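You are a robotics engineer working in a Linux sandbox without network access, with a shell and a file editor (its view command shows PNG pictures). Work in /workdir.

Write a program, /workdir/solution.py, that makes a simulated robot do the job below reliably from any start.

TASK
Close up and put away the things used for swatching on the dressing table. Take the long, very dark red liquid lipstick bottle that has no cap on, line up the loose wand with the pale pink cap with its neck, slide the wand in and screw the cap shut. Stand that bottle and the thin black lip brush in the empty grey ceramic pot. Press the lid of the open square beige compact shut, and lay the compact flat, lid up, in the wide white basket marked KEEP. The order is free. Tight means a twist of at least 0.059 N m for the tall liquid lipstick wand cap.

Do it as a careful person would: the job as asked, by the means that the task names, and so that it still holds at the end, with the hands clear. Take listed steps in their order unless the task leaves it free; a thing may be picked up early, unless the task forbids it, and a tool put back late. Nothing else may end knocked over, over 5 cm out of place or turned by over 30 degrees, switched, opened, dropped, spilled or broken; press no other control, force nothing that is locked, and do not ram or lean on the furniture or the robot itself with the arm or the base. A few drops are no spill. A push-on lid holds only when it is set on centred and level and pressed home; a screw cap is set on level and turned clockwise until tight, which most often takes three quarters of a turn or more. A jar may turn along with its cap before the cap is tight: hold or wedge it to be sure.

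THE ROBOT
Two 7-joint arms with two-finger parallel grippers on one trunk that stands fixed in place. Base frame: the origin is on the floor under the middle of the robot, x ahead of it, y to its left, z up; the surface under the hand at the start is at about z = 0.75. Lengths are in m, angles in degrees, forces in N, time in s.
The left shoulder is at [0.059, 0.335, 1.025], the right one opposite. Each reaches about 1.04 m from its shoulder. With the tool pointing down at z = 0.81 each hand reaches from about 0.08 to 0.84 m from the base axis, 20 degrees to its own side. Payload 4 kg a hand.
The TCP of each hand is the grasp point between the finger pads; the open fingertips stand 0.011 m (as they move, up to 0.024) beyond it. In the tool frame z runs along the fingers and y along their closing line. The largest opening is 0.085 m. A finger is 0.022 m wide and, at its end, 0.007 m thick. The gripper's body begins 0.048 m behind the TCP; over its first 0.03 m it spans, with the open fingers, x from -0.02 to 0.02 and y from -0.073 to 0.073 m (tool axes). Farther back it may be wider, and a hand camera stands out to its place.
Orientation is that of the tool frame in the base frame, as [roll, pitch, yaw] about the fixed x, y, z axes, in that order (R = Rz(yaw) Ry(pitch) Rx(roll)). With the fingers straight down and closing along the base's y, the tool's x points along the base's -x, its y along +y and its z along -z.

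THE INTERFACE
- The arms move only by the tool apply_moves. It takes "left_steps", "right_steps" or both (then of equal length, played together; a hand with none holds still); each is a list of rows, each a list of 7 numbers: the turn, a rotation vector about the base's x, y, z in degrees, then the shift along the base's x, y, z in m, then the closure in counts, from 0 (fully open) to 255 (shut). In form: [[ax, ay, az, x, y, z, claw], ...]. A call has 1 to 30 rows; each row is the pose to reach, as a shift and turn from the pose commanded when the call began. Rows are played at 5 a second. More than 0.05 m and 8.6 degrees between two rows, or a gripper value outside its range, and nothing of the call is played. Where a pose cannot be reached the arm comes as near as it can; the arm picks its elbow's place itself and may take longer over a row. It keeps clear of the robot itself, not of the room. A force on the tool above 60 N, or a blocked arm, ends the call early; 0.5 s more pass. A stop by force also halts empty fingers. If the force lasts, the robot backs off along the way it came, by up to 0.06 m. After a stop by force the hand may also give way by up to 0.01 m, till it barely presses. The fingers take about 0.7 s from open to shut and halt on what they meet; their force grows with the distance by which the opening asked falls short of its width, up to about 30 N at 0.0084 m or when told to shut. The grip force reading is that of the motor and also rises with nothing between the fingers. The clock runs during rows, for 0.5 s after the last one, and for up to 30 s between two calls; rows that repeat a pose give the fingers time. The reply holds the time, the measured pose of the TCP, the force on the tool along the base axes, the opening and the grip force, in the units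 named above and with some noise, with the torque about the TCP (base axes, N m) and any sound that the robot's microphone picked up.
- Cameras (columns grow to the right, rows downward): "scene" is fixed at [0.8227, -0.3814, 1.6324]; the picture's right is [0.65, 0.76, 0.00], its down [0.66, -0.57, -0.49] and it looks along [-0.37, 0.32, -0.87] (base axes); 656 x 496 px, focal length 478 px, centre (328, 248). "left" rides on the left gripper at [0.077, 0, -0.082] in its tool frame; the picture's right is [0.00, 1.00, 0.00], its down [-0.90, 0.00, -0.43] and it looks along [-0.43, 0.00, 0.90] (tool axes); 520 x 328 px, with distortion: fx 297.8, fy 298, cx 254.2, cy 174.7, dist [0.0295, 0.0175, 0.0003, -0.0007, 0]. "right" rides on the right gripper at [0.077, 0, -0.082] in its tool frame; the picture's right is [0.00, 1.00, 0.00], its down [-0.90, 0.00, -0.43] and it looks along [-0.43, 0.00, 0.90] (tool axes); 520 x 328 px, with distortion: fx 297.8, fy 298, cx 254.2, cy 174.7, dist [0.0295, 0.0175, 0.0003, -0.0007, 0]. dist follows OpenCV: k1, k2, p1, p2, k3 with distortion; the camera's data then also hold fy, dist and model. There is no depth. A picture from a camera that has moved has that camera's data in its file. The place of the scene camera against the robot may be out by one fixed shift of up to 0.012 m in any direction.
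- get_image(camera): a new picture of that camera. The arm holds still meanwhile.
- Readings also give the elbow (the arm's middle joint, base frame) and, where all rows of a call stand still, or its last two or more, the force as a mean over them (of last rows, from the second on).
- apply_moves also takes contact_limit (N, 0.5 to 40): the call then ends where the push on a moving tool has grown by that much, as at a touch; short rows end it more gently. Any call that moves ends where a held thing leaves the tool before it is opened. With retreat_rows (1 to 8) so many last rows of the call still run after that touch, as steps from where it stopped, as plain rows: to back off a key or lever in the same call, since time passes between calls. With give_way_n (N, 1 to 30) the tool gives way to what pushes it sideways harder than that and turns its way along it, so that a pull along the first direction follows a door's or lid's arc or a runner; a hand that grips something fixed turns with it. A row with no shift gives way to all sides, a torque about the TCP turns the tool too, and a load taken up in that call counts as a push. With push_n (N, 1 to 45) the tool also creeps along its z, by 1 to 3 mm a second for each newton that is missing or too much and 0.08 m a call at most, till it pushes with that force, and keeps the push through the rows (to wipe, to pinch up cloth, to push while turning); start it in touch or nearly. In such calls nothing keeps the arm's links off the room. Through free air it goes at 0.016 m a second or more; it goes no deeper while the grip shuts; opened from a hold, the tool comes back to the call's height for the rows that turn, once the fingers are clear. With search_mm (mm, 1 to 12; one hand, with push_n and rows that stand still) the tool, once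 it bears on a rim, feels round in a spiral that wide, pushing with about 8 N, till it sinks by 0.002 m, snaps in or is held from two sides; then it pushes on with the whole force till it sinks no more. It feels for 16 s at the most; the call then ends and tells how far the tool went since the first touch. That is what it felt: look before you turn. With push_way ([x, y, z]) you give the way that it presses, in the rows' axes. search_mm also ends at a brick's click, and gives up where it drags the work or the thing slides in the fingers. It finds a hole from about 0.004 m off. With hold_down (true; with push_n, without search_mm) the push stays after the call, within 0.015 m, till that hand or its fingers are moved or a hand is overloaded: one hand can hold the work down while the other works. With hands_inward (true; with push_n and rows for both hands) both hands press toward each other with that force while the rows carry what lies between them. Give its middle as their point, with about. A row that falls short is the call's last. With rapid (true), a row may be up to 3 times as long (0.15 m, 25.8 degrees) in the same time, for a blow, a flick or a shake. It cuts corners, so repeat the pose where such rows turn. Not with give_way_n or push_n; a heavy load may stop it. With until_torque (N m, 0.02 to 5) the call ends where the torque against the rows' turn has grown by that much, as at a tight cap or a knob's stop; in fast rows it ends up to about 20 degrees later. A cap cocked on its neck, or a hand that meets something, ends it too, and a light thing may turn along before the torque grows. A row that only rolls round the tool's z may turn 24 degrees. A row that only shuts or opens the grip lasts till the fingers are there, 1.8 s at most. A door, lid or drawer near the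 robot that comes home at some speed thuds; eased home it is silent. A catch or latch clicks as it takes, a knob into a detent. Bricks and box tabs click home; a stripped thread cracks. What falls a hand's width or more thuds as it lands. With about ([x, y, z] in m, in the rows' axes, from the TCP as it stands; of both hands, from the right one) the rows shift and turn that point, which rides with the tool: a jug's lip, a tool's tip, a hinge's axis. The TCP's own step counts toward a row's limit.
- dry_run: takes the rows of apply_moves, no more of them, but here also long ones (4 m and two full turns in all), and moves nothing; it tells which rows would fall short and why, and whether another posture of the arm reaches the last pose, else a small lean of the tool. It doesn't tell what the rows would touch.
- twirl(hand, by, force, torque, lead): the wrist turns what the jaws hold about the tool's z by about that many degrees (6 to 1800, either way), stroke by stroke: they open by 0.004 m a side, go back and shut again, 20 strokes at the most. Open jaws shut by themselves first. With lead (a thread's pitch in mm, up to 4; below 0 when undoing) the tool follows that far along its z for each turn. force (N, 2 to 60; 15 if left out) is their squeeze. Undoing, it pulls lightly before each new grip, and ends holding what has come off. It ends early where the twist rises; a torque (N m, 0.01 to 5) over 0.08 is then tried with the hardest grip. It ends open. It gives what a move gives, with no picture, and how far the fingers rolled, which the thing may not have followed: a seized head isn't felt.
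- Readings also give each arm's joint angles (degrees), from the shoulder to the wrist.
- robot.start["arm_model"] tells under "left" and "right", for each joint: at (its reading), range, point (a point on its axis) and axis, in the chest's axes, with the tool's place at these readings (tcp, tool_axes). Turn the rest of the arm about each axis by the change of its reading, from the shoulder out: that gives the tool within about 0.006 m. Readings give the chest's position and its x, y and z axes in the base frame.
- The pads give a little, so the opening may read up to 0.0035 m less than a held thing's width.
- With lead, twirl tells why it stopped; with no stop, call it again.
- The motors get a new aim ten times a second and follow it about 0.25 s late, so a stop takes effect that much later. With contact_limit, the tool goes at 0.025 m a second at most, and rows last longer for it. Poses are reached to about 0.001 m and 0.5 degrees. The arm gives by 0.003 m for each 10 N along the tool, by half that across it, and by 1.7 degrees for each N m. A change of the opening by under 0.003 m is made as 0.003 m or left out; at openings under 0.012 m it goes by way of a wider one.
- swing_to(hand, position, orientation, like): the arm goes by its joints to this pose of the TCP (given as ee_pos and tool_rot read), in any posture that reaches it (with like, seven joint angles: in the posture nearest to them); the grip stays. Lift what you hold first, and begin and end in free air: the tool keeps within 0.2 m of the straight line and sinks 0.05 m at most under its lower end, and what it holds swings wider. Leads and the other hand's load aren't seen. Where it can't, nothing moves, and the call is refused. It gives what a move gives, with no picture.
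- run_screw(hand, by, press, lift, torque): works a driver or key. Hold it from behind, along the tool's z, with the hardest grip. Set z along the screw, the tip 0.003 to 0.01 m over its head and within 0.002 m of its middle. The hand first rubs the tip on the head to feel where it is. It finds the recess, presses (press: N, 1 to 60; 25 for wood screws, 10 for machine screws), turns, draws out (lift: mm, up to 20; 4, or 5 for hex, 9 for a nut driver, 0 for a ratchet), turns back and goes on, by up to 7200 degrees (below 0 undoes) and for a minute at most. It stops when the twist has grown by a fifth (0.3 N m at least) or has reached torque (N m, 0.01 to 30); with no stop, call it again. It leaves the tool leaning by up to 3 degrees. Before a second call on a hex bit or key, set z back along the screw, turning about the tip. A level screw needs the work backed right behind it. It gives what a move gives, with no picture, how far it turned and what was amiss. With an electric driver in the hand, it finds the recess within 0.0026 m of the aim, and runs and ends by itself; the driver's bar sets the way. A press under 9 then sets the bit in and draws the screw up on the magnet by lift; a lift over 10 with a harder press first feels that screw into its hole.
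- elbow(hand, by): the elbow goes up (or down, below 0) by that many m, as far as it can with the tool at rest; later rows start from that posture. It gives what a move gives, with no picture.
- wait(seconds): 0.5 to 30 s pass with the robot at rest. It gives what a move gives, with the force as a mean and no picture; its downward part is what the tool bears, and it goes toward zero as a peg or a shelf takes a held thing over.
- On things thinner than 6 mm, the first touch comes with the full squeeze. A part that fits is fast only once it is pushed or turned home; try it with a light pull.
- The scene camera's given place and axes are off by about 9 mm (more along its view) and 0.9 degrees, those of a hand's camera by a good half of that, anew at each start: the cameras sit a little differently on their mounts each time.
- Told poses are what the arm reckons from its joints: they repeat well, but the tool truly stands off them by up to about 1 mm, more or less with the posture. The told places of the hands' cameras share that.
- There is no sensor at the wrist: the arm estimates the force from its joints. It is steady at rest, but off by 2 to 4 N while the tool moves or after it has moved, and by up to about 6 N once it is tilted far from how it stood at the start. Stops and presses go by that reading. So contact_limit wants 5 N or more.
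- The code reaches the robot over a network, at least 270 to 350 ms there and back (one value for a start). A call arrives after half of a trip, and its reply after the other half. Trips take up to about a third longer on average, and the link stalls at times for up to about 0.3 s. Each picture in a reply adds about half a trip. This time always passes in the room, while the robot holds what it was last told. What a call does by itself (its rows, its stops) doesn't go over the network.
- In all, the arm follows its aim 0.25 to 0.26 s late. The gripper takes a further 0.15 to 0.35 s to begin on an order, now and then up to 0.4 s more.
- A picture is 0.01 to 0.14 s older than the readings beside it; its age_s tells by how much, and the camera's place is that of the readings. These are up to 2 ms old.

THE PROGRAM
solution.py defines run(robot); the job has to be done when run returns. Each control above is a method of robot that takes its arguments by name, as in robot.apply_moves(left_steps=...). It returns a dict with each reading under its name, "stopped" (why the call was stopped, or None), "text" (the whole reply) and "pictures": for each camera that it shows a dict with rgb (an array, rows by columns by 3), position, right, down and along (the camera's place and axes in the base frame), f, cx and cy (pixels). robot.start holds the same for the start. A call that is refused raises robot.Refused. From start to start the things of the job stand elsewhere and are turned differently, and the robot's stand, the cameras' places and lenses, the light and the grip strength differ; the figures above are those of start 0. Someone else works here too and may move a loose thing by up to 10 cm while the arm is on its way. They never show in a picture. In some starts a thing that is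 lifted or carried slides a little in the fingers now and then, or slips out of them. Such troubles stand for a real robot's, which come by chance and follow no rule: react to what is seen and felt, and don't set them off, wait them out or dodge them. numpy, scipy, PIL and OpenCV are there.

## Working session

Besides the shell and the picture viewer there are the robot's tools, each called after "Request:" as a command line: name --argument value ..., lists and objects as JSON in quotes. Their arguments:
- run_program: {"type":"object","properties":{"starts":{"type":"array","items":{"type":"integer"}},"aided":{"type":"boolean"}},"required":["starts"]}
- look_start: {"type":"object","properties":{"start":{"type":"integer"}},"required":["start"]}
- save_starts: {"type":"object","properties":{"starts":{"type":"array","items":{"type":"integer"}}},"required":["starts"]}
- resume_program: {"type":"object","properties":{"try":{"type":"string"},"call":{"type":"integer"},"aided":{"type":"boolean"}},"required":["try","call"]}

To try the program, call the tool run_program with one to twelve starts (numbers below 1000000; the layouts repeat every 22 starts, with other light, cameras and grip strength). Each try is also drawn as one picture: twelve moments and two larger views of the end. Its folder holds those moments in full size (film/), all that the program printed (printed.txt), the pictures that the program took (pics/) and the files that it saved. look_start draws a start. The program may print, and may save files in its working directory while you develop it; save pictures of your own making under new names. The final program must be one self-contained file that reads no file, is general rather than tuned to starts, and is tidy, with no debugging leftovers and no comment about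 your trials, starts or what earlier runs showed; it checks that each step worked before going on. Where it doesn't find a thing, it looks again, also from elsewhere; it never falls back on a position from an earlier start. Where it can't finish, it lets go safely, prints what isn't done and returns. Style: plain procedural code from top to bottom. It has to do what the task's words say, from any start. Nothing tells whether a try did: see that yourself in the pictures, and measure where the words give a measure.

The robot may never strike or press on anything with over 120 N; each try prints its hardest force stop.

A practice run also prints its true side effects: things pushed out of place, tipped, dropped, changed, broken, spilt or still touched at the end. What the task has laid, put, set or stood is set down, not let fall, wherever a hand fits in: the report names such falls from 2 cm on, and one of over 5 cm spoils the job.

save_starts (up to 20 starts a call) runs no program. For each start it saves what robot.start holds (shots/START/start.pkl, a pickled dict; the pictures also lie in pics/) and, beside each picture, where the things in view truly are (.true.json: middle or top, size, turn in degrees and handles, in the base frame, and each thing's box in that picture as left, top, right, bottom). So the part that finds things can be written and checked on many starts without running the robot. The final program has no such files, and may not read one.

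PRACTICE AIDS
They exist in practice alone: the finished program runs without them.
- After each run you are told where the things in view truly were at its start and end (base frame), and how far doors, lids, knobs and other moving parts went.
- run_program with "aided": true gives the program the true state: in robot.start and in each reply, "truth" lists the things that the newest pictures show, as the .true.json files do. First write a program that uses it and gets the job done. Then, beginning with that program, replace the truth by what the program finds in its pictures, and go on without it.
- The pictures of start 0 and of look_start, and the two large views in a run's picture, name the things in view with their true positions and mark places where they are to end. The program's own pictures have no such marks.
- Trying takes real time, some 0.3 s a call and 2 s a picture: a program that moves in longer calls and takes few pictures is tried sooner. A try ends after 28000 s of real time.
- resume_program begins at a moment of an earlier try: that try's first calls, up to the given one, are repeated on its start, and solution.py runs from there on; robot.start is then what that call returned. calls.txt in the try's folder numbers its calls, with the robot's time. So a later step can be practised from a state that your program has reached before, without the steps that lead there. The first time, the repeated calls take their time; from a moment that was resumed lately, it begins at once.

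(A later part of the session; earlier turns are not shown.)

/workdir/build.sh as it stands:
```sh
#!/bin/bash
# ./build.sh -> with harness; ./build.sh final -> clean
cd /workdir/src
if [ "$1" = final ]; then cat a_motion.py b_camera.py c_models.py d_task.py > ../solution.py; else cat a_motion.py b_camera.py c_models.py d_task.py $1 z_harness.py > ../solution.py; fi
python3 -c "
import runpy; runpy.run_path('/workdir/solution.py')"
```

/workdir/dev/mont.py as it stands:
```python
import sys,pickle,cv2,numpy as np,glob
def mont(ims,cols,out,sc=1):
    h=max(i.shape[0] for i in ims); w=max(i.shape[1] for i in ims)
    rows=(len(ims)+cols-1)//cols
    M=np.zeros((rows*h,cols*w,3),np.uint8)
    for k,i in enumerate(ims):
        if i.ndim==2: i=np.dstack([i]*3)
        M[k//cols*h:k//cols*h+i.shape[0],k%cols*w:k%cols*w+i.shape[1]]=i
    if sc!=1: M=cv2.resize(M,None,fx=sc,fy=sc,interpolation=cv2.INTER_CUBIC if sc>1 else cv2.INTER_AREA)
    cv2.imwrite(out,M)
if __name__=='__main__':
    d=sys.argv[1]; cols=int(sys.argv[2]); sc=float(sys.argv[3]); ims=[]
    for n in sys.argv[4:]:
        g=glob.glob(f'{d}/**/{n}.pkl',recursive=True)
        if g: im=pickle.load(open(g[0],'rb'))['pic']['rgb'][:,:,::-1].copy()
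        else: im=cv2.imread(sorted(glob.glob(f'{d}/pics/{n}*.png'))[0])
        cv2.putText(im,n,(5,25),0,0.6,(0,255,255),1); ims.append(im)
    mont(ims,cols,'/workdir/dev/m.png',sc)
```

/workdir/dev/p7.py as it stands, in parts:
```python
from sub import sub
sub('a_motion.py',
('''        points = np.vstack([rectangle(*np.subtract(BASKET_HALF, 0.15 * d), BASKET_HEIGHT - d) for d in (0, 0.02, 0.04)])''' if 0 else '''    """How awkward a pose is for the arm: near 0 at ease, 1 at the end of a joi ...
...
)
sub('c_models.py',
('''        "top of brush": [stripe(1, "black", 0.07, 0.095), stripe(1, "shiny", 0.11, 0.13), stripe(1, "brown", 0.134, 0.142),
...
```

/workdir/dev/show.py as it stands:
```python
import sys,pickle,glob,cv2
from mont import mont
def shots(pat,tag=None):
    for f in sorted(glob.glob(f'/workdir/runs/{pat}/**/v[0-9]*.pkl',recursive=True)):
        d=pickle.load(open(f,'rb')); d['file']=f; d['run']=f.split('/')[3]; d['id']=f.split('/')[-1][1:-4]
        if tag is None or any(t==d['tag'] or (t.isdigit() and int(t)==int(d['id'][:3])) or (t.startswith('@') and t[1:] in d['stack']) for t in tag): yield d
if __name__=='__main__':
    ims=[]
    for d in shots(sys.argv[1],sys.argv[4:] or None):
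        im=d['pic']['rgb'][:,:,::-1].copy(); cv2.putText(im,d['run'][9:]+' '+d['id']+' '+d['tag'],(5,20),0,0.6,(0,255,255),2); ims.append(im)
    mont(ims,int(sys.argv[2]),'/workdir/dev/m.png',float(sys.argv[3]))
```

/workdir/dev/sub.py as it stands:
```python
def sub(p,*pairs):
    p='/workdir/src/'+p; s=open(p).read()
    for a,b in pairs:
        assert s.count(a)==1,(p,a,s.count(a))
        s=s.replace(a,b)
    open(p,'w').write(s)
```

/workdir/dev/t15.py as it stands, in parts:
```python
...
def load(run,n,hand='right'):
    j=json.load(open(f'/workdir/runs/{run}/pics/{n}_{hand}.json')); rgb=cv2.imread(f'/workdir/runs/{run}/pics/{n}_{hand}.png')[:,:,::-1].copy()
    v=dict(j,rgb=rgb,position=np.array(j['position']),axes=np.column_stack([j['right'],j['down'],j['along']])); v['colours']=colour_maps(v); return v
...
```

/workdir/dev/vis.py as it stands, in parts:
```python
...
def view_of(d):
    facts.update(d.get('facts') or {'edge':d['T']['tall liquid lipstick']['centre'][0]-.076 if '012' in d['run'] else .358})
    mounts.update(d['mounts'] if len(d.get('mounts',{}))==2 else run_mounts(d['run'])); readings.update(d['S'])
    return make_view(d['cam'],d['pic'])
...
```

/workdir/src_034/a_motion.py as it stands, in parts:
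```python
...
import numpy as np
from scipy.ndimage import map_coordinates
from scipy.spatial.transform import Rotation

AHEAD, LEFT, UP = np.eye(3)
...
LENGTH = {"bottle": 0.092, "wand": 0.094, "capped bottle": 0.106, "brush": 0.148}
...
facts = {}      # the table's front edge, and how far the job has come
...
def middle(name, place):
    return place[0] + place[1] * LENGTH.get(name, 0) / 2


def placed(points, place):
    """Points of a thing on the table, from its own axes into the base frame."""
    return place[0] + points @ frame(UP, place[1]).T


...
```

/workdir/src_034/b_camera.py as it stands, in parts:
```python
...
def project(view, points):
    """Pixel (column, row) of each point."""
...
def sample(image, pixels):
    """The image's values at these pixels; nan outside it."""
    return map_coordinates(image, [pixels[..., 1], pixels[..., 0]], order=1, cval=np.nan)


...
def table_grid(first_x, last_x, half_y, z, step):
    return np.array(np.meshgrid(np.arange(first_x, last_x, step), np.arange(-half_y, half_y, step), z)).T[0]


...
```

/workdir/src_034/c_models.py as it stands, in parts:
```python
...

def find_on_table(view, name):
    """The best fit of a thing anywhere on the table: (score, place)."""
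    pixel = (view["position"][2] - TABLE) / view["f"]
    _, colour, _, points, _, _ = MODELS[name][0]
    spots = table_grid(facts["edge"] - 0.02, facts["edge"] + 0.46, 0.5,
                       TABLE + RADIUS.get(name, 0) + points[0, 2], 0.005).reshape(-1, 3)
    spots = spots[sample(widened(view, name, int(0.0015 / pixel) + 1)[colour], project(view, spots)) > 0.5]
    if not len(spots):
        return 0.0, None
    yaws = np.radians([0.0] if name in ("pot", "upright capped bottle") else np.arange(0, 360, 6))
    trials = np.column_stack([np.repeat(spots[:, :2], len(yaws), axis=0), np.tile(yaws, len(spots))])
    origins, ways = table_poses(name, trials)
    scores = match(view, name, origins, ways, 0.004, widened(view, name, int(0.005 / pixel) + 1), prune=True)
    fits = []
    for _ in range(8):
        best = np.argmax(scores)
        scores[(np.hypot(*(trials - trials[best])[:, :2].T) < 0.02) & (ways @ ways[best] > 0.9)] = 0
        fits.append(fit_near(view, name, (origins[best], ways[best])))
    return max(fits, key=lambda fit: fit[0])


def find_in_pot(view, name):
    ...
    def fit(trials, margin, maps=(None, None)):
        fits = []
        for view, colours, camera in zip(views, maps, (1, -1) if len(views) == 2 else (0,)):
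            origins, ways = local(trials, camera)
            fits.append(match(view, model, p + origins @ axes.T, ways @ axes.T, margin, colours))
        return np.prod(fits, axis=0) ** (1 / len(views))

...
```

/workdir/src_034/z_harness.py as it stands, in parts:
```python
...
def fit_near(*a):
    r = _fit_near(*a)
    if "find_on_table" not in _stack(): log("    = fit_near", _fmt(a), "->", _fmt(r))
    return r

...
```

```bash
cd /workdir; cat src/z_harness.py; cat dev/sub.py; for d in runs/*; do n=$(ls $d/pics/*.png 2>/dev/null | wc -l); m=$(find $d -name '*.pkl' | wc -l); echo -n "$(basename $d):$n/$m "; done
```

```text
# ======== dev harness
import pickle as _pk, sys as _sys, traceback as _tb, time as _time
TRUE = {}
_LOG = []
_KEYS = {"tall liquid lipstick": "bot", "tall liquid lipstick wand cap": "wand", "lip brush": "brush", "brush pot": "pot", "blush compact": "cmp", "keep basket": "bas", "blush compact lid": "lid"}
def log(*a):
    with open("log.txt", "a") as f: print(*a, file=f)
def _stack():
    return ">".join(f.name for f in _tb.extract_stack() if f.filename == _stack.__code__.co_filename and f.name not in ("run", "_stack", "_take", "__init__", "move", "shift", "call", "<module>", "<listcomp>"))
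class _Proxy:
    def __init__(s, robot):
        s._r = robot; s.n = 0; s.Refused = robot.Refused; s.start = robot.start; s.last = {}; s.st = ""
        s._take("start", {}, robot.start)
    def _take(s, name, kw, r):
        for t in r.get("truth") or []:
            if "top" not in t: TRUE[t["name"]] = t
        st = _stack()
        hand = kw.get("hand") or kw.get("camera") or ("left" if "left_steps" in kw else "right")
        if hand == "scene": hand = "right"
        if name == "dry_run":
            log(f"   dry {st} {'SHORT' if any('fall short' in k for k in r) else 'ok'}"); return
        ch = []
        for k, short in _KEYS.items():
            t = TRUE.get(k)
            if t is None: continue
            v = (tuple(t["centre"]), t.get("yaw"), t.get("tilt")) if short != "lid" else t.get("now")
            if s.last.get(k) != v: ch.append(f"{short}{v}".replace(" ", "")); s.last[k] = v
        ex = {k: v for k, v in r.items() if k not in ("text", "pictures", "truth", "time", "stopped", "arm_model") and not any(x in k for x in ("ee_pos", "tool_rot", "ft_", "grip_", "joint", "elbow", "chest", "stopped in"))}
        if name == "get_image":
            log(f"{s.n:3d} PIC {hand} {st} {TAG[0]}", *ch)
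        else:
            log(f"{s.n:3d} t{r['time']:.0f} {'' if name == 'apply_moves' else name} {hand[0]} {st} p{r[hand + '_ee_pos']} F{r[hand + '_ft_force']} w{r[hand + '_grip_width']}/{r[hand + '_grip_force']} j{[int(a) for a in r[hand + '_joint angles']]}".replace(", ", ","), ("STOP:" + r["stopped"][:60]) if r.get("stopped") else "", ex or "", *ch)
        for cam, pic in (r.get("pictures") or {}).items():
            if cam == "scene" and name == "start": continue
            _pk.dump({"pic": pic, "cam": cam, "S": {k: v for k, v in {**readings, **r}.items() if k not in ("pictures", "text", "truth", "arm_model")}, "T": dict(TRUE), "stack": st, "places": dict(places), "holds": dict(holds), "facts": dict(facts), "mounts": dict(mounts), "tag": TAG[0]}, open(f"v{s.n:03d}{cam[0]}.pkl", "wb"))
        s.n += 1
    def __getattr__(s, name):
        def call(**kw):
            r = getattr(s._r, name)(**kw); s._take(name, kw, r); return r
        return call
TAG = [""]
_run = run
def run(robot):
    t = _time.process_time()
    _run(_Proxy(robot))
    log("FACTS", facts.get("turned"))
    log("END cpu", round(_time.process_time() - t, 1))

def _fmt(v):
    if isinstance(v, (tuple, list)): return "(" + ",".join(_fmt(x) for x in v) + ")"
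    if isinstance(v, dict) or callable(v) or isinstance(v, _Proxy): return "."
    if isinstance(v, np.ndarray): return str(np.round(v, 4).tolist()).replace(" ", "") if v.size <= 5 else "."
    if isinstance(v, float): return f"{v:.4f}"
    return str(v)
def _trace(name, extra=None):
    f = globals()[name]
    def call(*a, **k):
        r = f(*a, **k); log("    =", name, _fmt(a), "->", _fmt(r), extra(a, r) if extra else ""); return r
    globals()[name] = call
def _holdinfo(a, r):
    h = a[0]; n = holds[h][0]; k = {"wand": "tall liquid lipstick wand cap", "brush": "lip brush"}.get(n, "tall liquid lipstick")
    c = held(h, LENGTH[n if n != "capped bottle" else "bottle"] / 2)[0]
    return _fmt(holds[h][1:]) + (" err" + _fmt((c - TRUE[k]["centre"]).round(4) * 1000) if k in TRUE else "")
for _n in "find_mount find_edge best_of still_there feel take lay lay_ready shut_compact stow_compact compact_plan work_spot line_up insert_wand twist_cap seat_cap tighten_cap lower_into_pot screw_cap close_lipstick stand_in_pot find_in_pot free_place".split():
    if _n in globals(): _trace(_n)
_trace("fit_hold", _holdinfo)
_fit_near = fit_near
def fit_near(*a):
    r = _fit_near(*a)
    if "find_on_table" not in _stack(): log("    = fit_near", _fmt(a), "->", _fmt(r))
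    return r

_match = match
def match(view, name, o, w, margin, *a, **k):
    r = _match(view, name, o, w, margin, *a, **k)
    if margin == 0.003 and name.startswith("foot"): log("    = outside", name, _fmt(float(r[0])))
    return r
def sub(p,*pairs):
    p='/workdir/src/'+p; s=open(p).read()
    for a,b in pairs:
        assert s.count(a)==1,(p,a,s.count(a))
        s=s.replace(a,b)
    open(p,'w').write(s)
003_start0:18/15 004_start15:5/2 005_start22:19/16 006_start22:19/16 007_start22:11/10 008_start22:18/15 009_start22:1/1 010_start0:4/2 010_start18:4/2 011_start0:27/26 012_start45:9/8 012_start46:9/8 012_start48:9/8 012_start49:9/8 012_start52:9/8 012_start53:9/8 012_start58:9/8 012_start61:9/8 012_start62:9/8 012_start63:9/8 013_start0:100/99 013_start3:73/72 014_start0:36/35 014_start3:96/95 015_start1:38/37 015_start14:106/105 015_start18:44/43 015_start2:77/76 015_start21:38/37 015_start7:51/50 016_start14:42/41 016_start70:45/44 016_start71:41/40 016_start72:44/43 016_start74:52/51 016_start75:76/75 016_start76:38/37 016_start77:59/58 017_start68:41/40 017_start74:42/41 017_start75:43/42 017_start78:50/49 017_start79:38/37 017_start81:42/41 017_start82:38/37 017_start83:39/38 017_start85:56/55 017_start86:43/42 018_start88:83/82 018_start89:67/66 018_start91:161/160 018_start94:58/57 018_start97:118/117 018_start99:78/77 019_start110:49/48 019_start112:41/40 019_start114:78/77 019_start115:40/39 019_start124:40/39 019_start128:40/39 019_start131:40/39 019_start132:40/39 020_start111:40/39 020_start113:40/39 020_start114:40/39 020_start116:39/38 020_start118:46/45 020_start119:45/44 020_start121:58/57 020_start122:40/39 020_start127:47/46 020_start130:45/44 021_start2:22/21 021_start5:26/25 021_start9:27/26 022_start140:77/76 022_start141:75/74 022_start142:137/136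 022_start143:137/136 022_start144:201/200 022_start145:74/73 022_start147:83/82 022_start148:93/92 022_start149:198/197 022_start151:81/80 023_start160:135/0 023_start161:41/0 023_start162:41/0 024_start143:77/76 024_start149:78/77 024_start160:102/101 025_start155:77/76 025_start159:85/84 025_start164:97/96 025_start166:105/104 025_start167:85/84 025_start173:76/75 025_start174:82/81 025_start175:96/95 026_start176:45/44 026_start177:41/40 026_start178:46/45 026_start179:45/44 026_start180:41/40 026_start181:40/39 026_start182:40/39 026_start183:41/40 026_start184:49/48 026_start185:47/46 026_start186:41/40 027_start164:27/26 027_start167:26/25 027_start175:26/25 028_start187:41/0 028_start188:52/0 028_start189:41/0 028_start190:50/0 028_start191:41/0 028_start192:49/0 028_start193:42/0 028_start194:42/0 028_start195:46/0 028_start196:46/0 028_start197:41/0 029_start194:46/45 030_start194:2/0 031_start194:2/0 032_start155:133/132 032_start156:106/105 032_start159:101/100 032_start170:87/86 032_start174:78/77 032_start194:78/77 033_start134:48/47 033_start137:48/47 033_start139:48/47 033_start170:47/46 033_start172:49/48 033_start194:44/43 034_start198:42/0 034_start199:47/0 034_start200:47/0 034_start201:47/0 034_start202:52/0 034_start203:41/0 034_start204:41/0 034_start205:42/0 034_start206:42/0 034_start207:47/0 034_start208:42/0 035_start209:44/0 035_start210:94/0 035_start211:42/0 035_start212:42/0 035_start213:42/0 035_start214:47/0 035_start215:42/0 035_start216:47/0 035_start217:54/0 035_start218:47/0 035_start219:42/0 
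```

```bash
cd /workdir/dev; cat vis.py; echo -----; cat t15.py
```

```text
from common import *
from show import shots
from mont import mont
import glob,os,time,sys
for f in sorted(glob.glob('/workdir/src/[abcd]_*.py')): exec(open(f).read())
_MF='/workdir/dev/mounts.pkl'
_M=pickle.load(open(_MF,'rb')) if os.path.exists(_MF) else {}
def run_mounts(run):
    if run not in _M:
        _M[run]={}
        for h in SIDE:
            sh=[]
            for d in shots(run):
                if d['cam']==h and len(sh)<2:
                    readings.update(d['S']); sh.append((in_tool_frame(h,d['pic']),d['S'][h+'_grip_width']))
            _M[run][h]=find_mount(sh)
        pickle.dump(_M,open(_MF,'wb'))
    return _M[run]
def view_of(d):
    facts.update(d.get('facts') or {'edge':d['T']['tall liquid lipstick']['centre'][0]-.076 if '012' in d['run'] else .358})
    mounts.update(d['mounts'] if len(d.get('mounts',{}))==2 else run_mounts(d['run'])); readings.update(d['S'])
    return make_view(d['cam'],d['pic'])
def draw(im,v,pts,col=(0,0,255),sc=1,r=1):
    for q in project(v,np.asarray(pts).reshape(-1,3)):
        if abs(q).max()<5000: cv2.circle(im,tuple(np.round((q+.5)*sc-.5).astype(int)),r,col,-1)
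def big(v,sc): return cv2.resize(np.ascontiguousarray(v['rgb'][:,:,::-1]),None,fx=sc,fy=sc,interpolation=cv2.INTER_CUBIC)
-----
from vis import *
import json
def load(run,n,hand='right'):
    j=json.load(open(f'/workdir/runs/{run}/pics/{n}_{hand}.json')); rgb=cv2.imread(f'/workdir/runs/{run}/pics/{n}_{hand}.png')[:,:,::-1].copy()
    v=dict(j,rgb=rgb,position=np.array(j['position']),axes=np.column_stack([j['right'],j['down'],j['along']])); v['colours']=colour_maps(v); return v
if __name__=='__main__':
    facts['edge']=.405
    v=load('023_start160',166); s,p=find_on_table(v,'pot'); places['pot']=p; print(s,p)
    for n in (195,197,199):
        v=load('023_start160',n); print(n,find_in_pot(v,'capped bottle'))
```

```bash
cd /workdir/dev; cat show.py | head -30; cat > t19.py <<'EOF'
# collect overhead pictures that show the open bottle (from png+json, all runs)
from vis import *
import json,t15
facts['edge']=.33
out=[]
for f in sorted(glob.glob('/workdir/runs/0[1-9]*/pics/*_*t.json')):
    run=f.split('/')[3]
    if run[:3]<'017': continue
    j=json.load(open(f))
    if j['along'][2]>-0.99 or abs(j['position'][2]-1.03)>0.02: continue
    n,hand=os.path.basename(f)[:-5].split('_')
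    v=t15.load(run,n,hand)
    w=v['colours']['wine'][60:250,150:370]
    if (cv2.erode(w,np.ones((5,5)))>.8).sum()<150: continue
    s,p=find_on_table(v,'bottle')
    if s<.75: continue
    c,_=find_on_table(v,'capped bottle')
    out.append((run,n,hand,s,c,p)); print(run,n,round(s,2),round(c,2),flush=True)
pickle.dump(out,open('bot.pkl','wb'))
EOF
timeout 570 python3 t19.py > t19.out; wc -l t19.out; tail -3 t19.out
```

```text
import sys,pickle,glob,cv2
from mont import mont
def shots(pat,tag=None):
    for f in sorted(glob.glob(f'/workdir/runs/{pat}/**/v[0-9]*.pkl',recursive=True)):
        d=pickle.load(open(f,'rb')); d['file']=f; d['run']=f.split('/')[3]; d['id']=f.split('/')[-1][1:-4]
        if tag is None or any(t==d['tag'] or (t.isdigit() and int(t)==int(d['id'][:3])) or (t.startswith('@') and t[1:] in d['stack']) for t in tag): yield d
if __name__=='__main__':
    ims=[]
    for d in shots(sys.argv[1],sys.argv[4:] or None):
        im=d['pic']['rgb'][:,:,::-1].copy(); cv2.putText(im,d['run'][9:]+' '+d['id']+' '+d['tag'],(5,20),0,0.6,(0,255,255),2); ims.append(im)
    mont(ims,int(sys.argv[2]),'/workdir/dev/m.png',float(sys.argv[3]))
648 t19.out
035_start218 110 0.99 0.68
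035_start219 071 0.99 0.71
035_start219 095 1.0 0.71
```

```bash
cd /workdir/dev; cat > t20.py <<'EOF'
from vis import *
import json,t15
facts['edge']=.33
D=[d for d in pickle.load(open('bot.pkl','rb')) if d[3]>d[4]]
def rev(p): return (p[0]+0.092*p[1],-p[1])
def best(v,p):
    return max((fit_near(v,'bottle',(p[0]+k*p[1],p[1])) for k in (-.006,0,.006)),key=lambda f:f[0])
def crop(v,p):
    g=np.array(np.meshgrid(np.arange(-.02,.115,.0004),np.arange(-.02,.02,.0004),0)).T[0]
    px=project(v,placed(g,p)).astype(np.float32)
    return cv2.remap(np.ascontiguousarray(v['rgb'][:,:,::-1]),px[...,0],px[...,1],cv2.INTER_CUBIC)
if __name__=='__main__':
    R=[]
    for run,n,hand,s,c,p in D:
        v=t15.load(run,n,hand); a=best(v,p); b=best(v,rev(p))
        R.append((a[0]-b[0],a[0],b[0],run,n,crop(v,p)))
    R.sort(key=lambda r:r[0]); print(len(R)); print(np.percentile([r[0] for r in R],[0,1,2,5,10,25,50]).round(3))
    ims=[]
    for r in R[:45]:
        im=r[5].copy(); cv2.putText(im,r[3][9:]+':'+r[4],(2,12),0,.45,(0,255,255),1); cv2.putText(im,'%.2f %.2f'%r[1:3],(2,28),0,.45,(0,255,255),1); ims.append(im)
    mont(ims,15,'m.png')
EOF
timeout 570 python3 t20.py
```

```text
624
[-0.071 -0.006  0.002  0.005  0.01   0.024  0.046]
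```

View /workdir/dev/m.png

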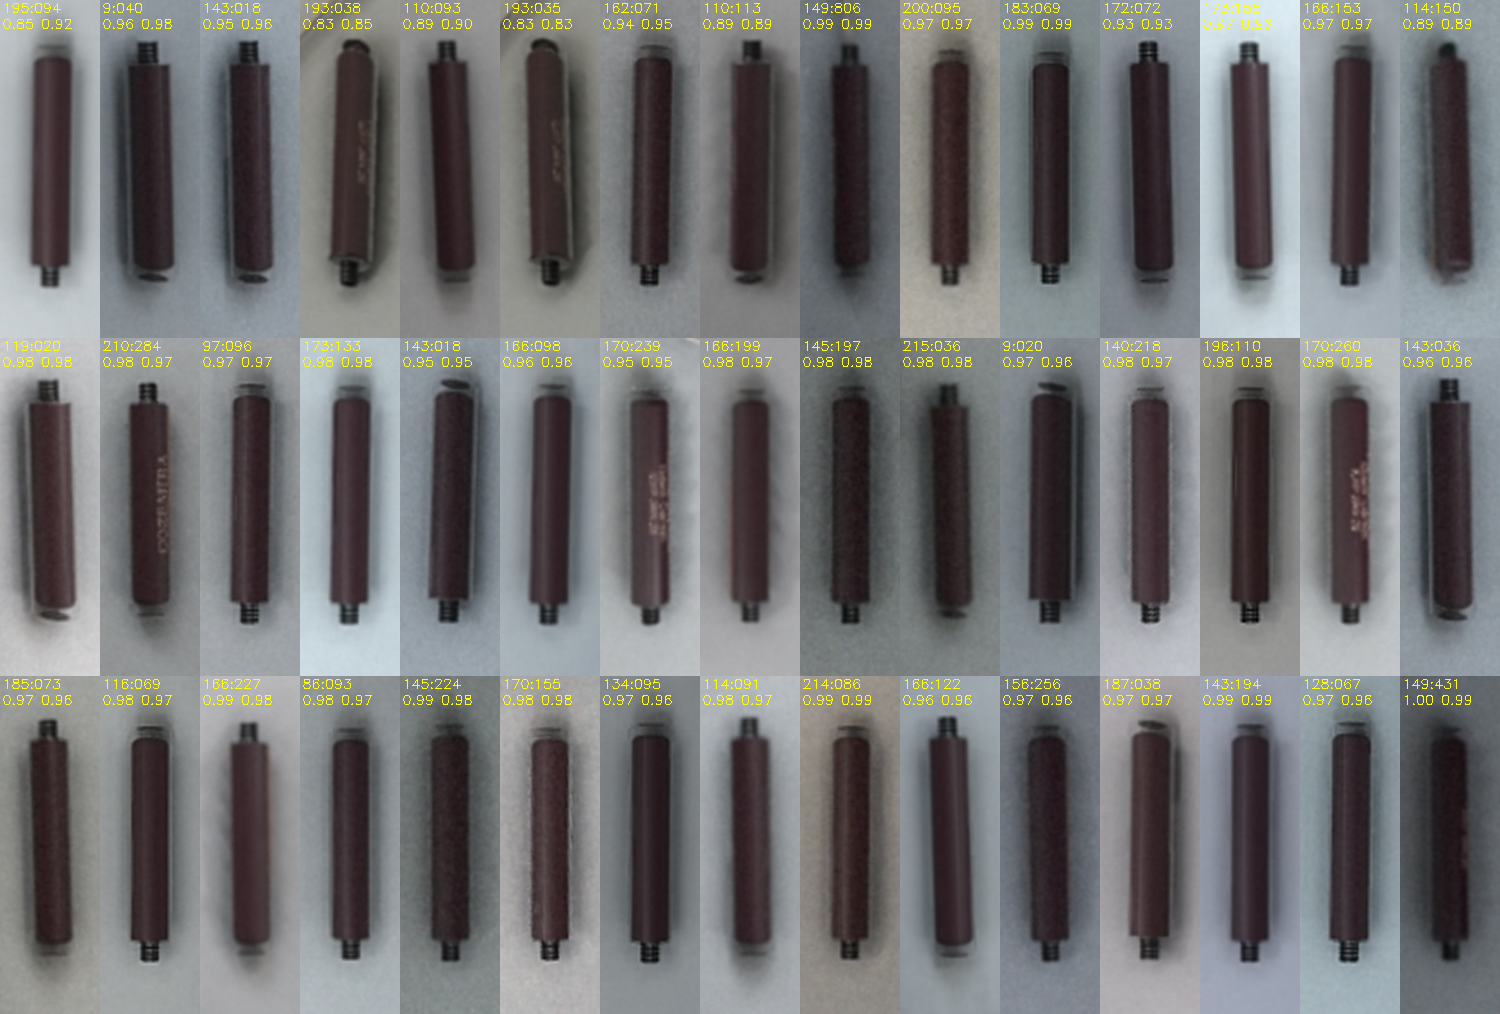

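```bash
cd /workdir/dev; cat > t21.py <<'EOF'
from t20 import *
def ends(view,place,y=0.0055):
    grey = np.log(view["rgb"].mean(axis=2) + 10)
    along = np.linspace(-0.003, 0.012, 16)
    def step(ats):
        left, centre, right = (sample(grey, project(view, placed(np.outer(ats, AHEAD) + k*y * LEFT, place))) for k in (1,0,-1))
        return np.nansum(np.maximum((left + right)/2 - centre, 0) ** 2)
    return step(along), step(0.092-along)
R=[]
for run,n,hand,s,c,p in D:
    j=json.load(open(f'/workdir/runs/{run}/pics/{n}_{hand}.json')); rgb=cv2.imread(f'/workdir/runs/{run}/pics/{n}_{hand}.png')[:,:,::-1].copy()
    v=dict(j,rgb=rgb,position=np.array(j['position']),axes=np.column_stack([j['right'],j['down'],j['along']]))
    R.append((run,n,v,p))
for y in (.0045,.005,.0055,.006,.0065):
    q=np.array([np.log(np.divide(*np.add(ends(v,p,y)[::-1],.02))) for _,_,v,p in R])
    print(y,(q<0).sum(),np.exp(np.percentile(abs(q),[0,.5,1,2,5,10,50])).round(2))
y=float(sys.argv[1]); O=[]
for run,n,v,p in R:
    a,b=ends(v,p,y)
    if a>b: p=rev(p); a,b=b,a
    O.append(((b+.02)/(a+.02),a,b,run,n,crop(v,p)))
O.sort(key=lambda r:r[0]); ims=[]
for r in O[:45]:
    im=r[5].copy(); cv2.putText(im,r[3][9:]+':'+r[4],(2,12),0,.45,(0,255,255),1); cv2.putText(im,'%.2f %.2f'%r[1:3],(2,28),0,.45,(0,255,255),1); ims.append(im)
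mont(ims,15,'m.png')
EOF
timeout 570 python3 t21.py .0055
```

```text
0.0045 55 [ 1.    1.19  1.55  1.88  2.47  3.22 10.16]
0.005 55 [1.   1.14 1.31 1.75 2.25 2.76 7.91]
0.0055 57 [1.   1.19 1.31 1.43 1.81 2.21 5.71]
0.006 58 [1.   1.08 1.1  1.22 1.43 1.74 4.22]
0.0065 62 [1.   1.   1.02 1.08 1.2  1.44 3.13]
```

View /workdir/dev/m.png

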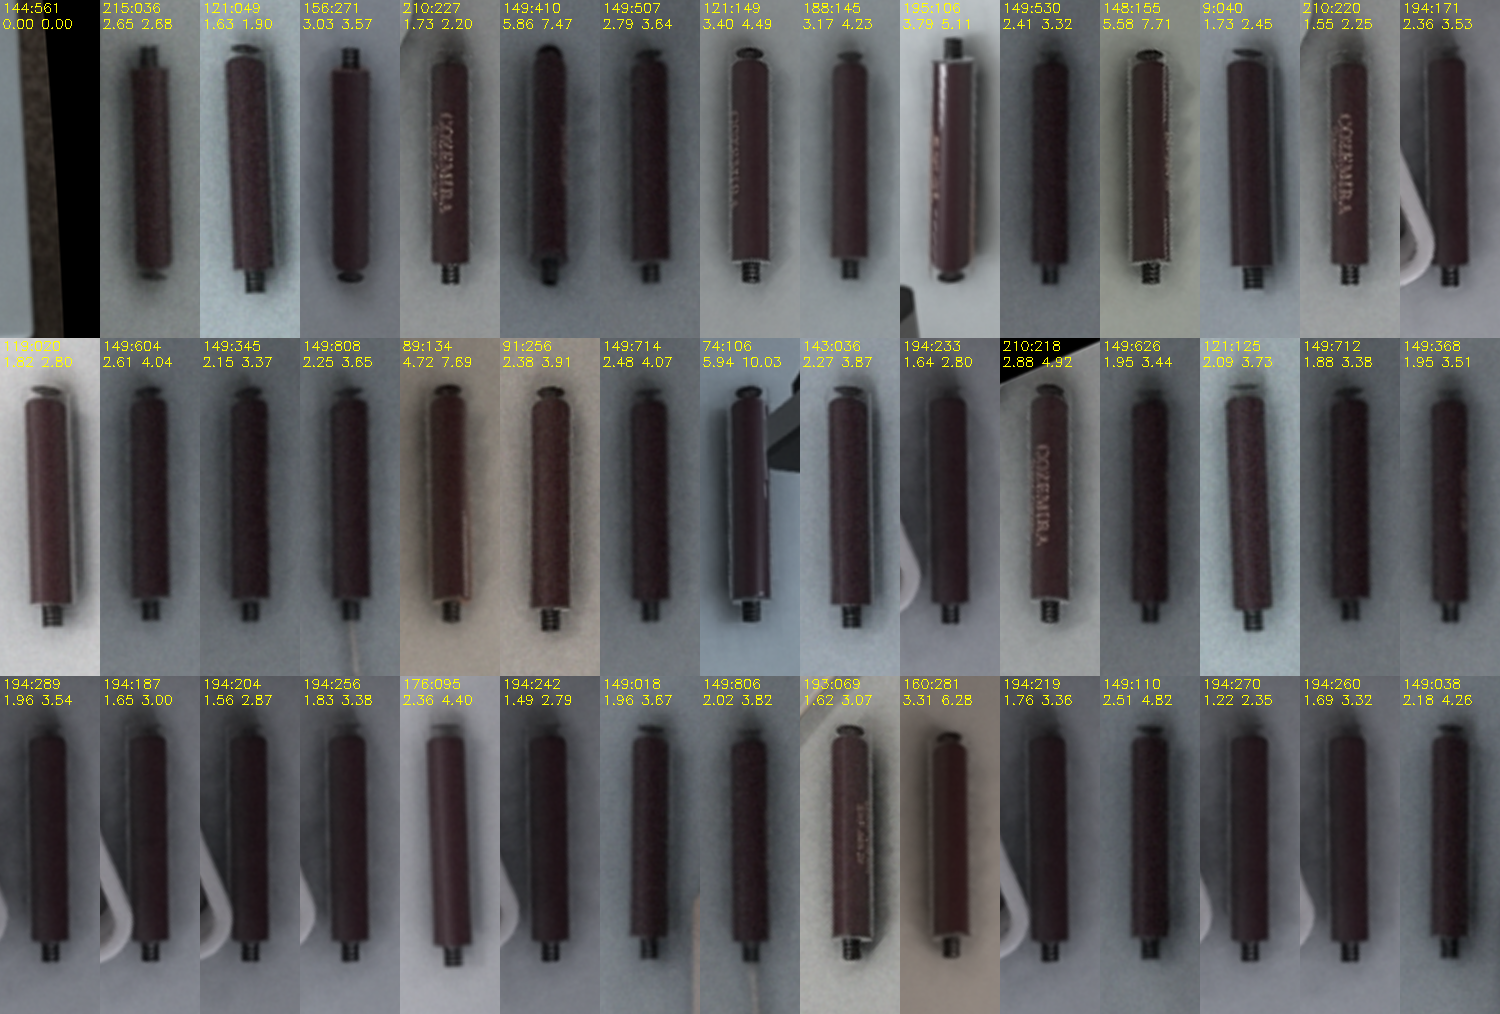

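```bash
cd /workdir/dev; cat > t22.py <<'EOF'
from t20 import *
def ends0(view,place,y=0.0055):
    grey = np.log(view["rgb"].mean(axis=2) + 10)
    along = np.linspace(-0.003, 0.012, 16)
    def step(ats):
        left, centre, right = (sample(grey, project(view, placed(np.outer(ats, AHEAD) + k*y * LEFT, place))) for k in (1,0,-1))
        return np.nansum(np.maximum((left + right)/2 - centre, 0) ** 2)
    return step(along), step(0.092-along)
R=[]
for run,n,hand,s,c,p in D:
    key=run[9:]+':'+n
    if key=='144:561': continue
    j=json.load(open(f'/workdir/runs/{run}/pics/{n}_{hand}.json')); rgb=cv2.imread(f'/workdir/runs/{run}/pics/{n}_{hand}.png')[:,:,::-1].copy()
    v=dict(j,rgb=rgb,position=np.array(j['position']),axes=np.column_stack([j['right'],j['down'],j['along']]))
    a,b=ends0(v,p); right=(b>a)!=(key in('215:036','156:271','195:106'))
    g=np.array(np.meshgrid(np.arange(-.005,.09701,.0005),np.arange(-.01,.01001,.0005),0)).T[0]
    patch=sample(np.log(rgb.mean(axis=2)+10),project(v,placed(g,p)))
    off=np.linalg.norm((middle('bottle',p)-v['position'])[:2])
    R.append((key,right,np.nan_to_num(patch),crop(v,p if right else rev(p)),off))
pickle.dump(R,open('bot2.pkl','wb'))
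EOF
python3 t22.py; cat > t23.py <<'EOF'
import pickle,numpy as np,cv2,itertools,sys
from mont import mont
R=pickle.load(open('bot2.pkl','rb'))
def neck(P,inner,outer,run,both):
    best=[]
    for s in (-2,-1,0,1,2):
        c=20+s
        l,r=P[:,c+outer]-P[:,c+inner],P[:,c-outer]-P[:,c-inner]
        st=np.minimum(l,r) if both else (l+r)/2
        best.append(np.lib.stride_tricks.sliding_window_view(st,run).min(axis=1))
    b=np.max(best,axis=0); h=len(b)//2
    return b[:h].max(),b[h:].max()
res=[]
for a in itertools.product((3,4,5,6),(8,9,10,11),(5,7,9,11),(0,1)):
    q=np.array([np.log(np.divide(*np.maximum(neck(P,*a),0)+.03))*(-1 if ok else 1) for _,ok,P,_,_ in R])
    res.append((np.sort(q)[:4].mean(),a,(q<0).sum(),np.exp(np.percentile(q,[0,.5,1,2,5,50])).round(2)))
res.sort(key=lambda r:-r[0])
for r in res[:14]: print(*r[1:])
a=res[0][1]; O=[]
for k,ok,P,im,off in R:
    x,y=neck(P,*a)[::1 if ok else -1]; O.append(((max(y,0)+.03)/(max(x,0)+.03),x,y,k,im))
O.sort(key=lambda r:r[0]); ims=[]
for r in O[:30]:
    im=r[4].copy(); cv2.putText(im,r[3],(2,12),0,.45,(0,255,255),1); cv2.putText(im,'%.2f %.2f'%r[1:3],(2,28),0,.45,(0,255,255),1); ims.append(im)
mont(ims,15,'m.png')
EOF
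timeout 500 python3 t23.py
```

```text
(6, 9, 11, 1) 1 [0.85 1.9  2.18 2.46 2.77 5.92]
(5, 9, 11, 1) 1 [0.67 1.85 2.39 2.74 3.17 6.45]
(5, 10, 11, 1) 1 [0.99 1.48 1.73 2.29 2.69 5.39]
(6, 10, 11, 1) 1 [0.83 1.4  1.6  1.98 2.37 4.77]
(4, 11, 11, 1) 1 [0.89 1.26 1.39 1.86 2.21 4.26]
(6, 10, 9, 1) 1 [0.84 1.31 1.49 1.9  2.24 4.59]
(4, 10, 11, 1) 2 [0.97 1.57 2.09 2.33 2.65 5.19]
(5, 11, 11, 1) 1 [0.87 1.21 1.65 1.88 2.27 4.38]
(5, 10, 9, 1) 2 [0.8  1.77 1.8  2.07 2.58 5.24]
(3, 10, 11, 1) 1 [0.62 1.54 1.78 2.17 2.34 4.64]
(6, 10, 7, 1) 1 [0.71 1.25 1.47 1.75 2.15 4.36]
(6, 9, 7, 1) 2 [0.83 1.31 1.79 1.97 2.45 5.28]
(5, 10, 7, 1) 2 [0.78 1.3  1.61 1.88 2.46 5.11]
(5, 11, 9, 1) 1 [0.87 1.16 1.41 1.82 2.13 4.41]
```

View /workdir/dev/m.png

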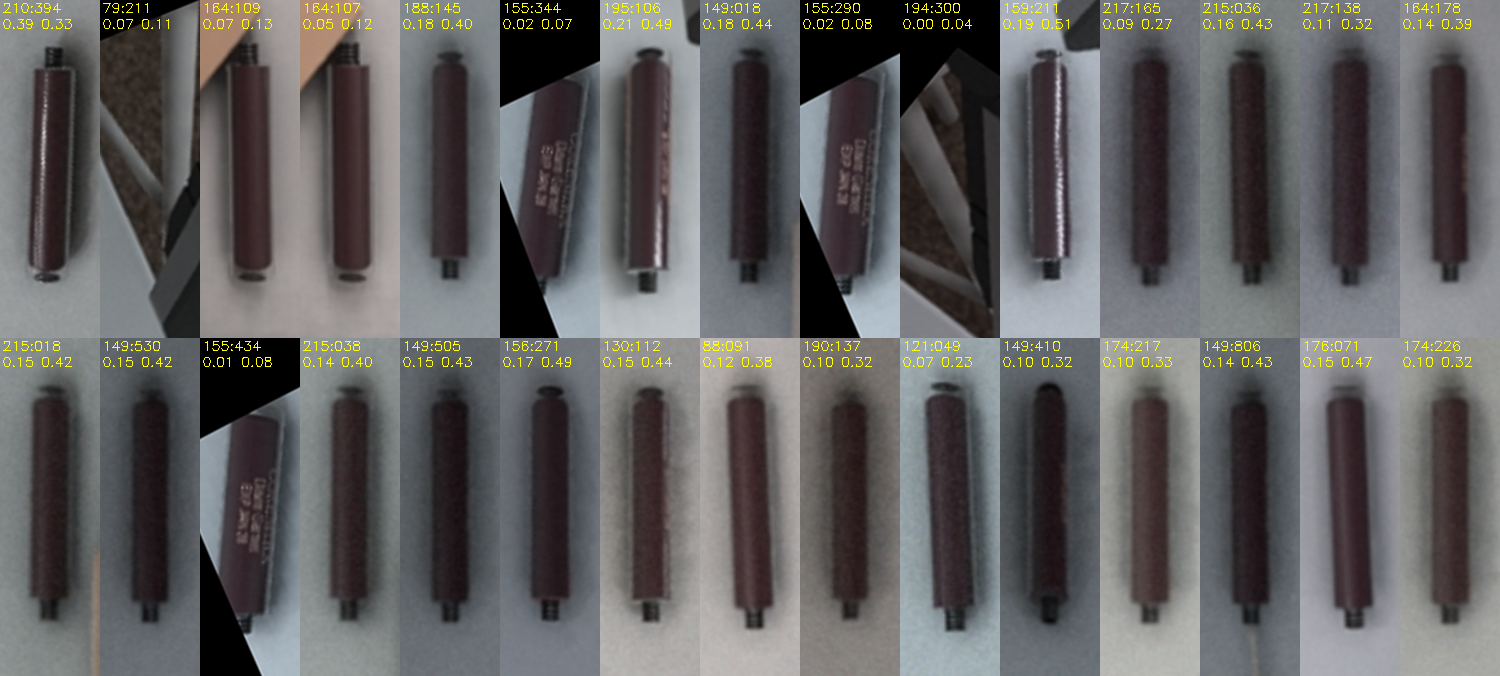

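```bash
cd /workdir/dev; python3 - <<'EOF'
from sub import sub
sub('a_motion.py',("from scipy.ndimage import map_coordinates\n","from scipy.ndimage import map_coordinates, minimum_filter1d\n"))
sub('c_models.py',
('''def find_on_table(view, name):''','''def neck_last(view, place):
    """The open bottle's place, turned round if the neck's narrow, straight sides show at its first end."""
    def narrowness(option):
        points = placed(table_grid(0.078, 0.097, 0.0056, 0, 0.0005), option)
        grey = np.log(10 + sample(view["rgb"].mean(axis=2), project(view, points)))
        sides = np.nan_to_num(np.minimum(grey[:, :5] - grey[:, 4:9], grey[:, -5:] - grey[:, -9:-4]))
        return minimum_filter1d(sides, 11, axis=0, mode="constant").max()

    turned = fit_near(view, "bottle", (place[0] + LENGTH["bottle"] * place[1], -place[1]))[1]
    return max(place, turned, key=narrowness)


def find_on_table(view, name):'''),
('''        fits.append(fit_near(view, name, (origins[best], ways[best])))
    return max(fits, key=lambda fit: fit[0])
''','''        fits.append(fit_near(view, name, (origins[best], ways[best])))
    score, place = max(fits, key=lambda fit: fit[0])
    return score, neck_last(view, place) if name == "bottle" else place
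'''))
EOF
cat > t24.py <<'EOF'
from t20 import *
L=pickle.load(open('bot2.pkl','rb')); DD=[d for d in D if d[0][9:]+':'+d[1]!='144:561']
bad=[];n_=0
for (run,n,hand,s,c,p),(key,right,*_) in zip(DD,L):
    if key in ('210:394','164:107','164:109'): right=not right
    v=t15.load(run,n,hand); q=neck_last(v,p); n_+=1
    if (q[1]@p[1]>0)!=right: bad.append(key)
print(n_,bad)
EOF
timeout 560 python3 t24.py
```

```text
623 ['194:300']
```

```bash
cd /workdir; python3 dev/mont.py runs/035_start217 6 0.5 $(ls runs/035_start217/pics/*.png | xargs -n1 basename | cut -c1-3 | uniq | tail -n +6)
```

```text
(no output)
```

View /workdir/dev/m.png

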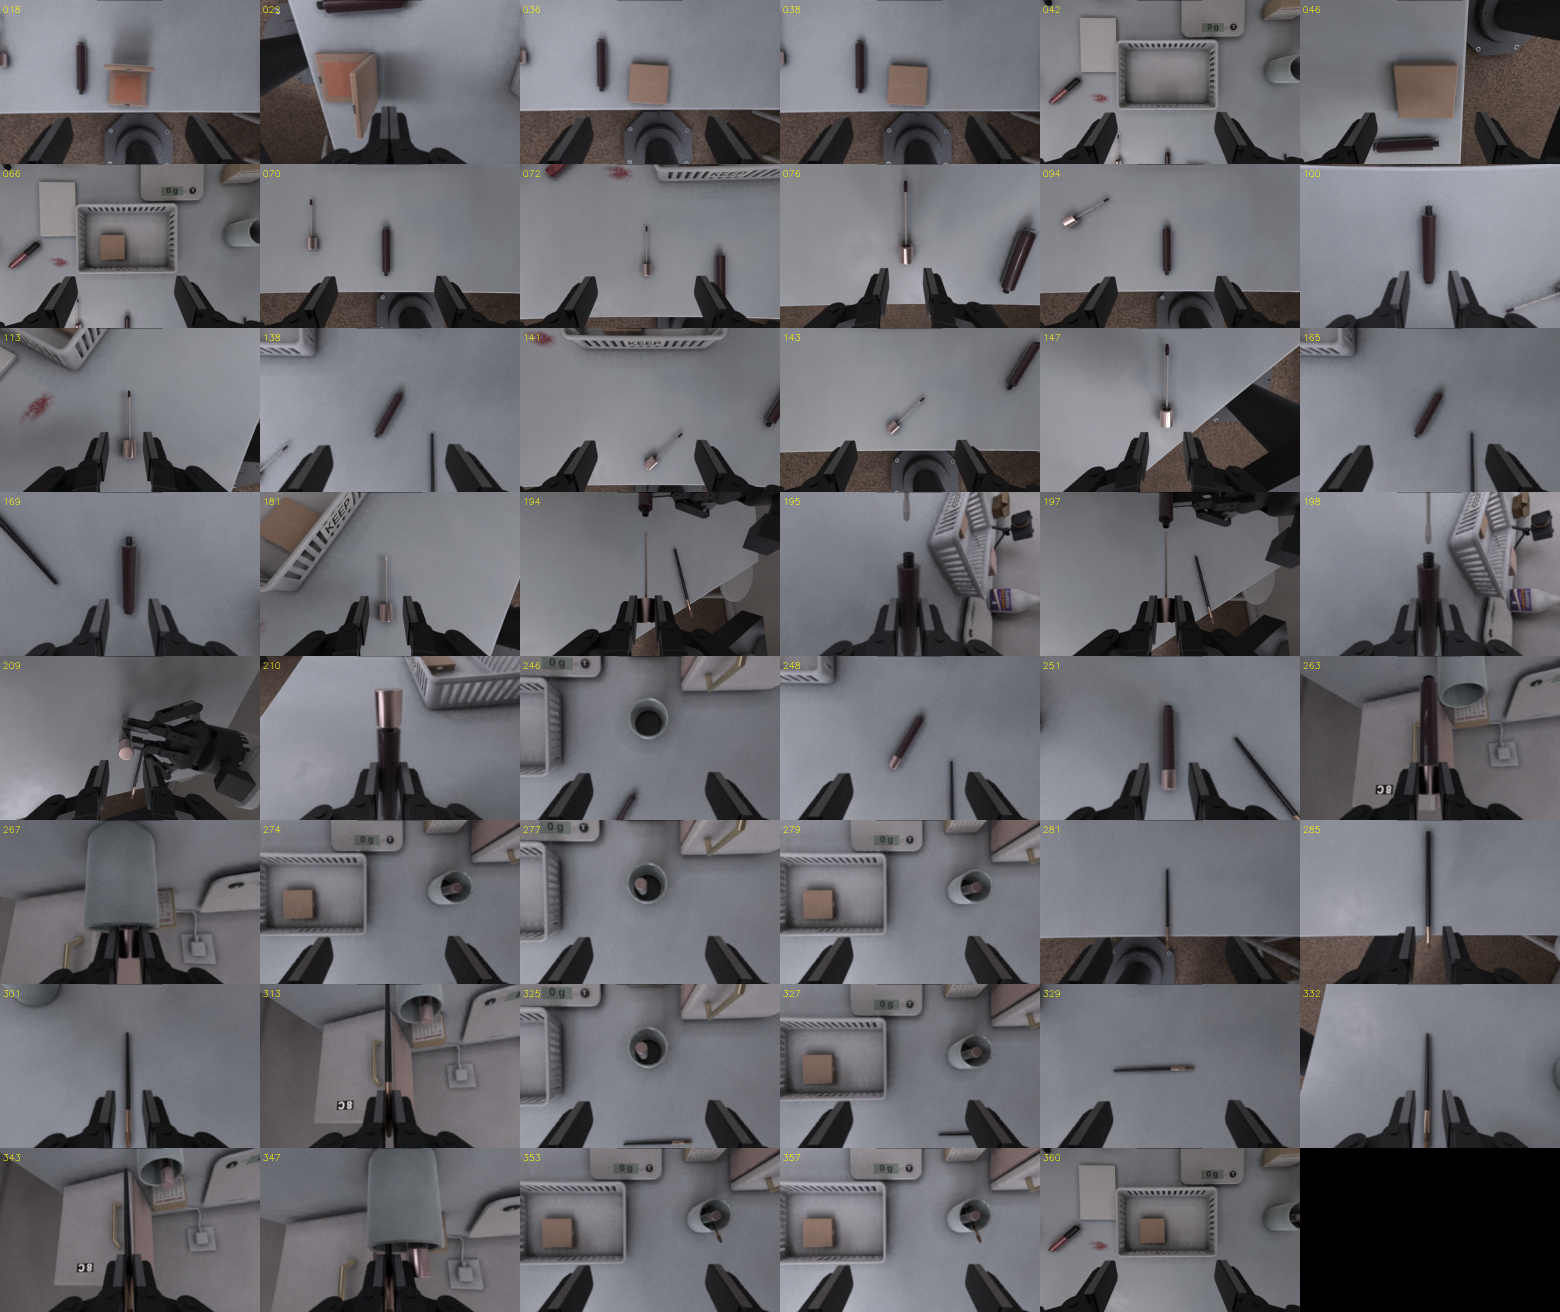

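```bash
cd /workdir/dev; cat > t25.py <<'EOF'
from vis import *
def crop(v,p,L):
    g=np.array(np.meshgrid(np.arange(-.015,.165,.0005),np.arange(-.025,.025,.0005),0)).T[0]
    px=project(v,placed(g,p)).astype(np.float32)
    return cv2.remap(np.ascontiguousarray(v['rgb'][:,:,::-1]),px[...,0],px[...,1],cv2.INTER_CUBIC)
S={}
for d in shots(sys.argv[1],['@confirm']):
    if 'lay_ready' not in d['stack'] or abs(d['pic']['position'][2]-1.03)>.02: continue
    v=view_of(d)
    for name in (('wand',) if 'close_lipstick' in d['stack'] else ('capped bottle','brush')):
        k={'wand':'tall liquid lipstick wand cap','capped bottle':'tall liquid lipstick','brush':'lip brush'}[name]
        if k not in d['T'] or np.linalg.norm(np.subtract(d['T'][k]['centre'],v['position'])[:2])>.05 or d['T'][k]['centre'][2]>.77: continue
        s,p=find_on_table(v,name)
        if p is None: continue
        L=LENGTH[name]; b=max(fit_near(v,name,(p[0]+(L+k)*p[1],-p[1]))[0] for k in (-.02,0,.02))
        S.setdefault(name,[]).append((s-b,s,b,d['run'][9:]+':'+d['id'],crop(v,p,L)))
ims=[]
for name,R in S.items():
    R.sort(key=lambda r:r[0]); print(name,len(R),np.percentile([r[0] for r in R],[0,2,10,50]).round(2),np.percentile([r[1] for r in R],[0,2,10,50]).round(2))
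    for r in R[:5]:
        im=r[4].copy(); cv2.putText(im,r[3],(2,12),0,.45,(0,255,255),1); cv2.putText(im,'%.2f %.2f'%r[1:3],(2,28),0,.45,(0,255,255),1); ims.append(im)
mont(ims,15,'m.png')
EOF
timeout 575 python3 t25.py '0[23][0-9]_*'
```

```text
wand 133 [0.11 0.66 0.69 0.72] [0.46 0.96 0.97 0.99]
capped bottle 103 [0.14 0.35 0.39 0.62] [0.46 0.94 0.98 1.  ]
brush 101 [0.56 0.57 0.59 0.6 ] [0.9  0.92 0.96 0.99]
```

View /workdir/dev/m.png

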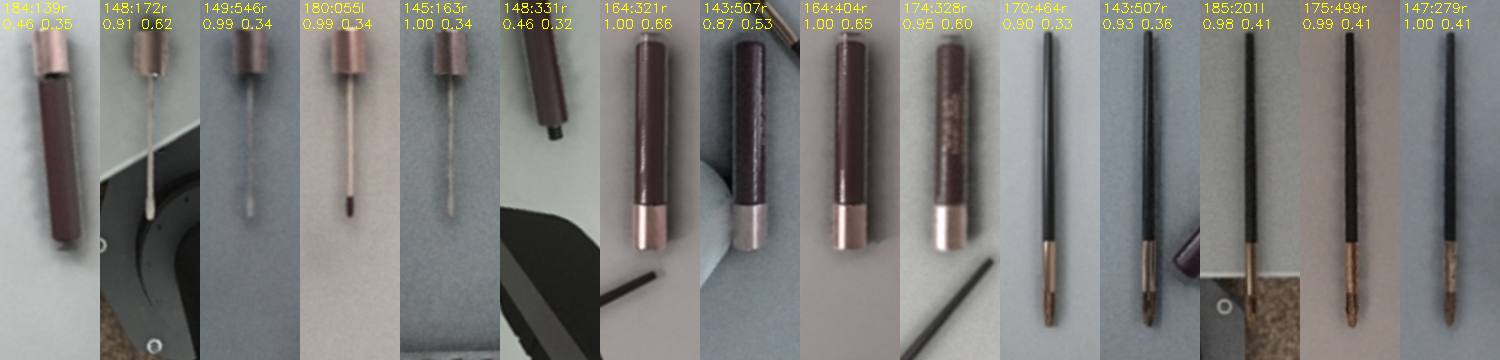

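```bash
cd /workdir; ./build.sh final; diff solution.py solution_final_034.py; awk 'length>120' solution.py | wc -l; md5sum solution.py
```

```text
11c11
< from scipy.ndimage import map_coordinates, minimum_filter1d
---
> from scipy.ndimage import map_coordinates
634,645d633
< def neck_last(view, place):
<     """The open bottle's place, turned round if the neck's narrow, straight sides show at its first end."""
<     def narrowness(option):
<         points = placed(table_grid(0.078, 0.097, 0.0056, 0, 0.0005), option)
<         grey = np.log(10 + sample(view["rgb"].mean(axis=2), project(view, points)))
<         sides = np.nan_to_num(np.minimum(grey[:, :5] - grey[:, 4:9], grey[:, -5:] - grey[:, -9:-4]))
<         return minimum_filter1d(sides, 11, axis=0, mode="constant").max()
< 
<     turned = fit_near(view, "bottle", (place[0] + LENGTH["bottle"] * place[1], -place[1]))[1]
<     return max(place, turned, key=narrowness)
< 
< 
664,665c652
<     score, place = max(fits, key=lambda fit: fit[0])
<     return score, neck_last(view, place) if name == "bottle" else place
---
>     return max(fits, key=lambda fit: fit[0])
0
8e41ad36bc003e33ae1709a9240012d7  solution.py
```

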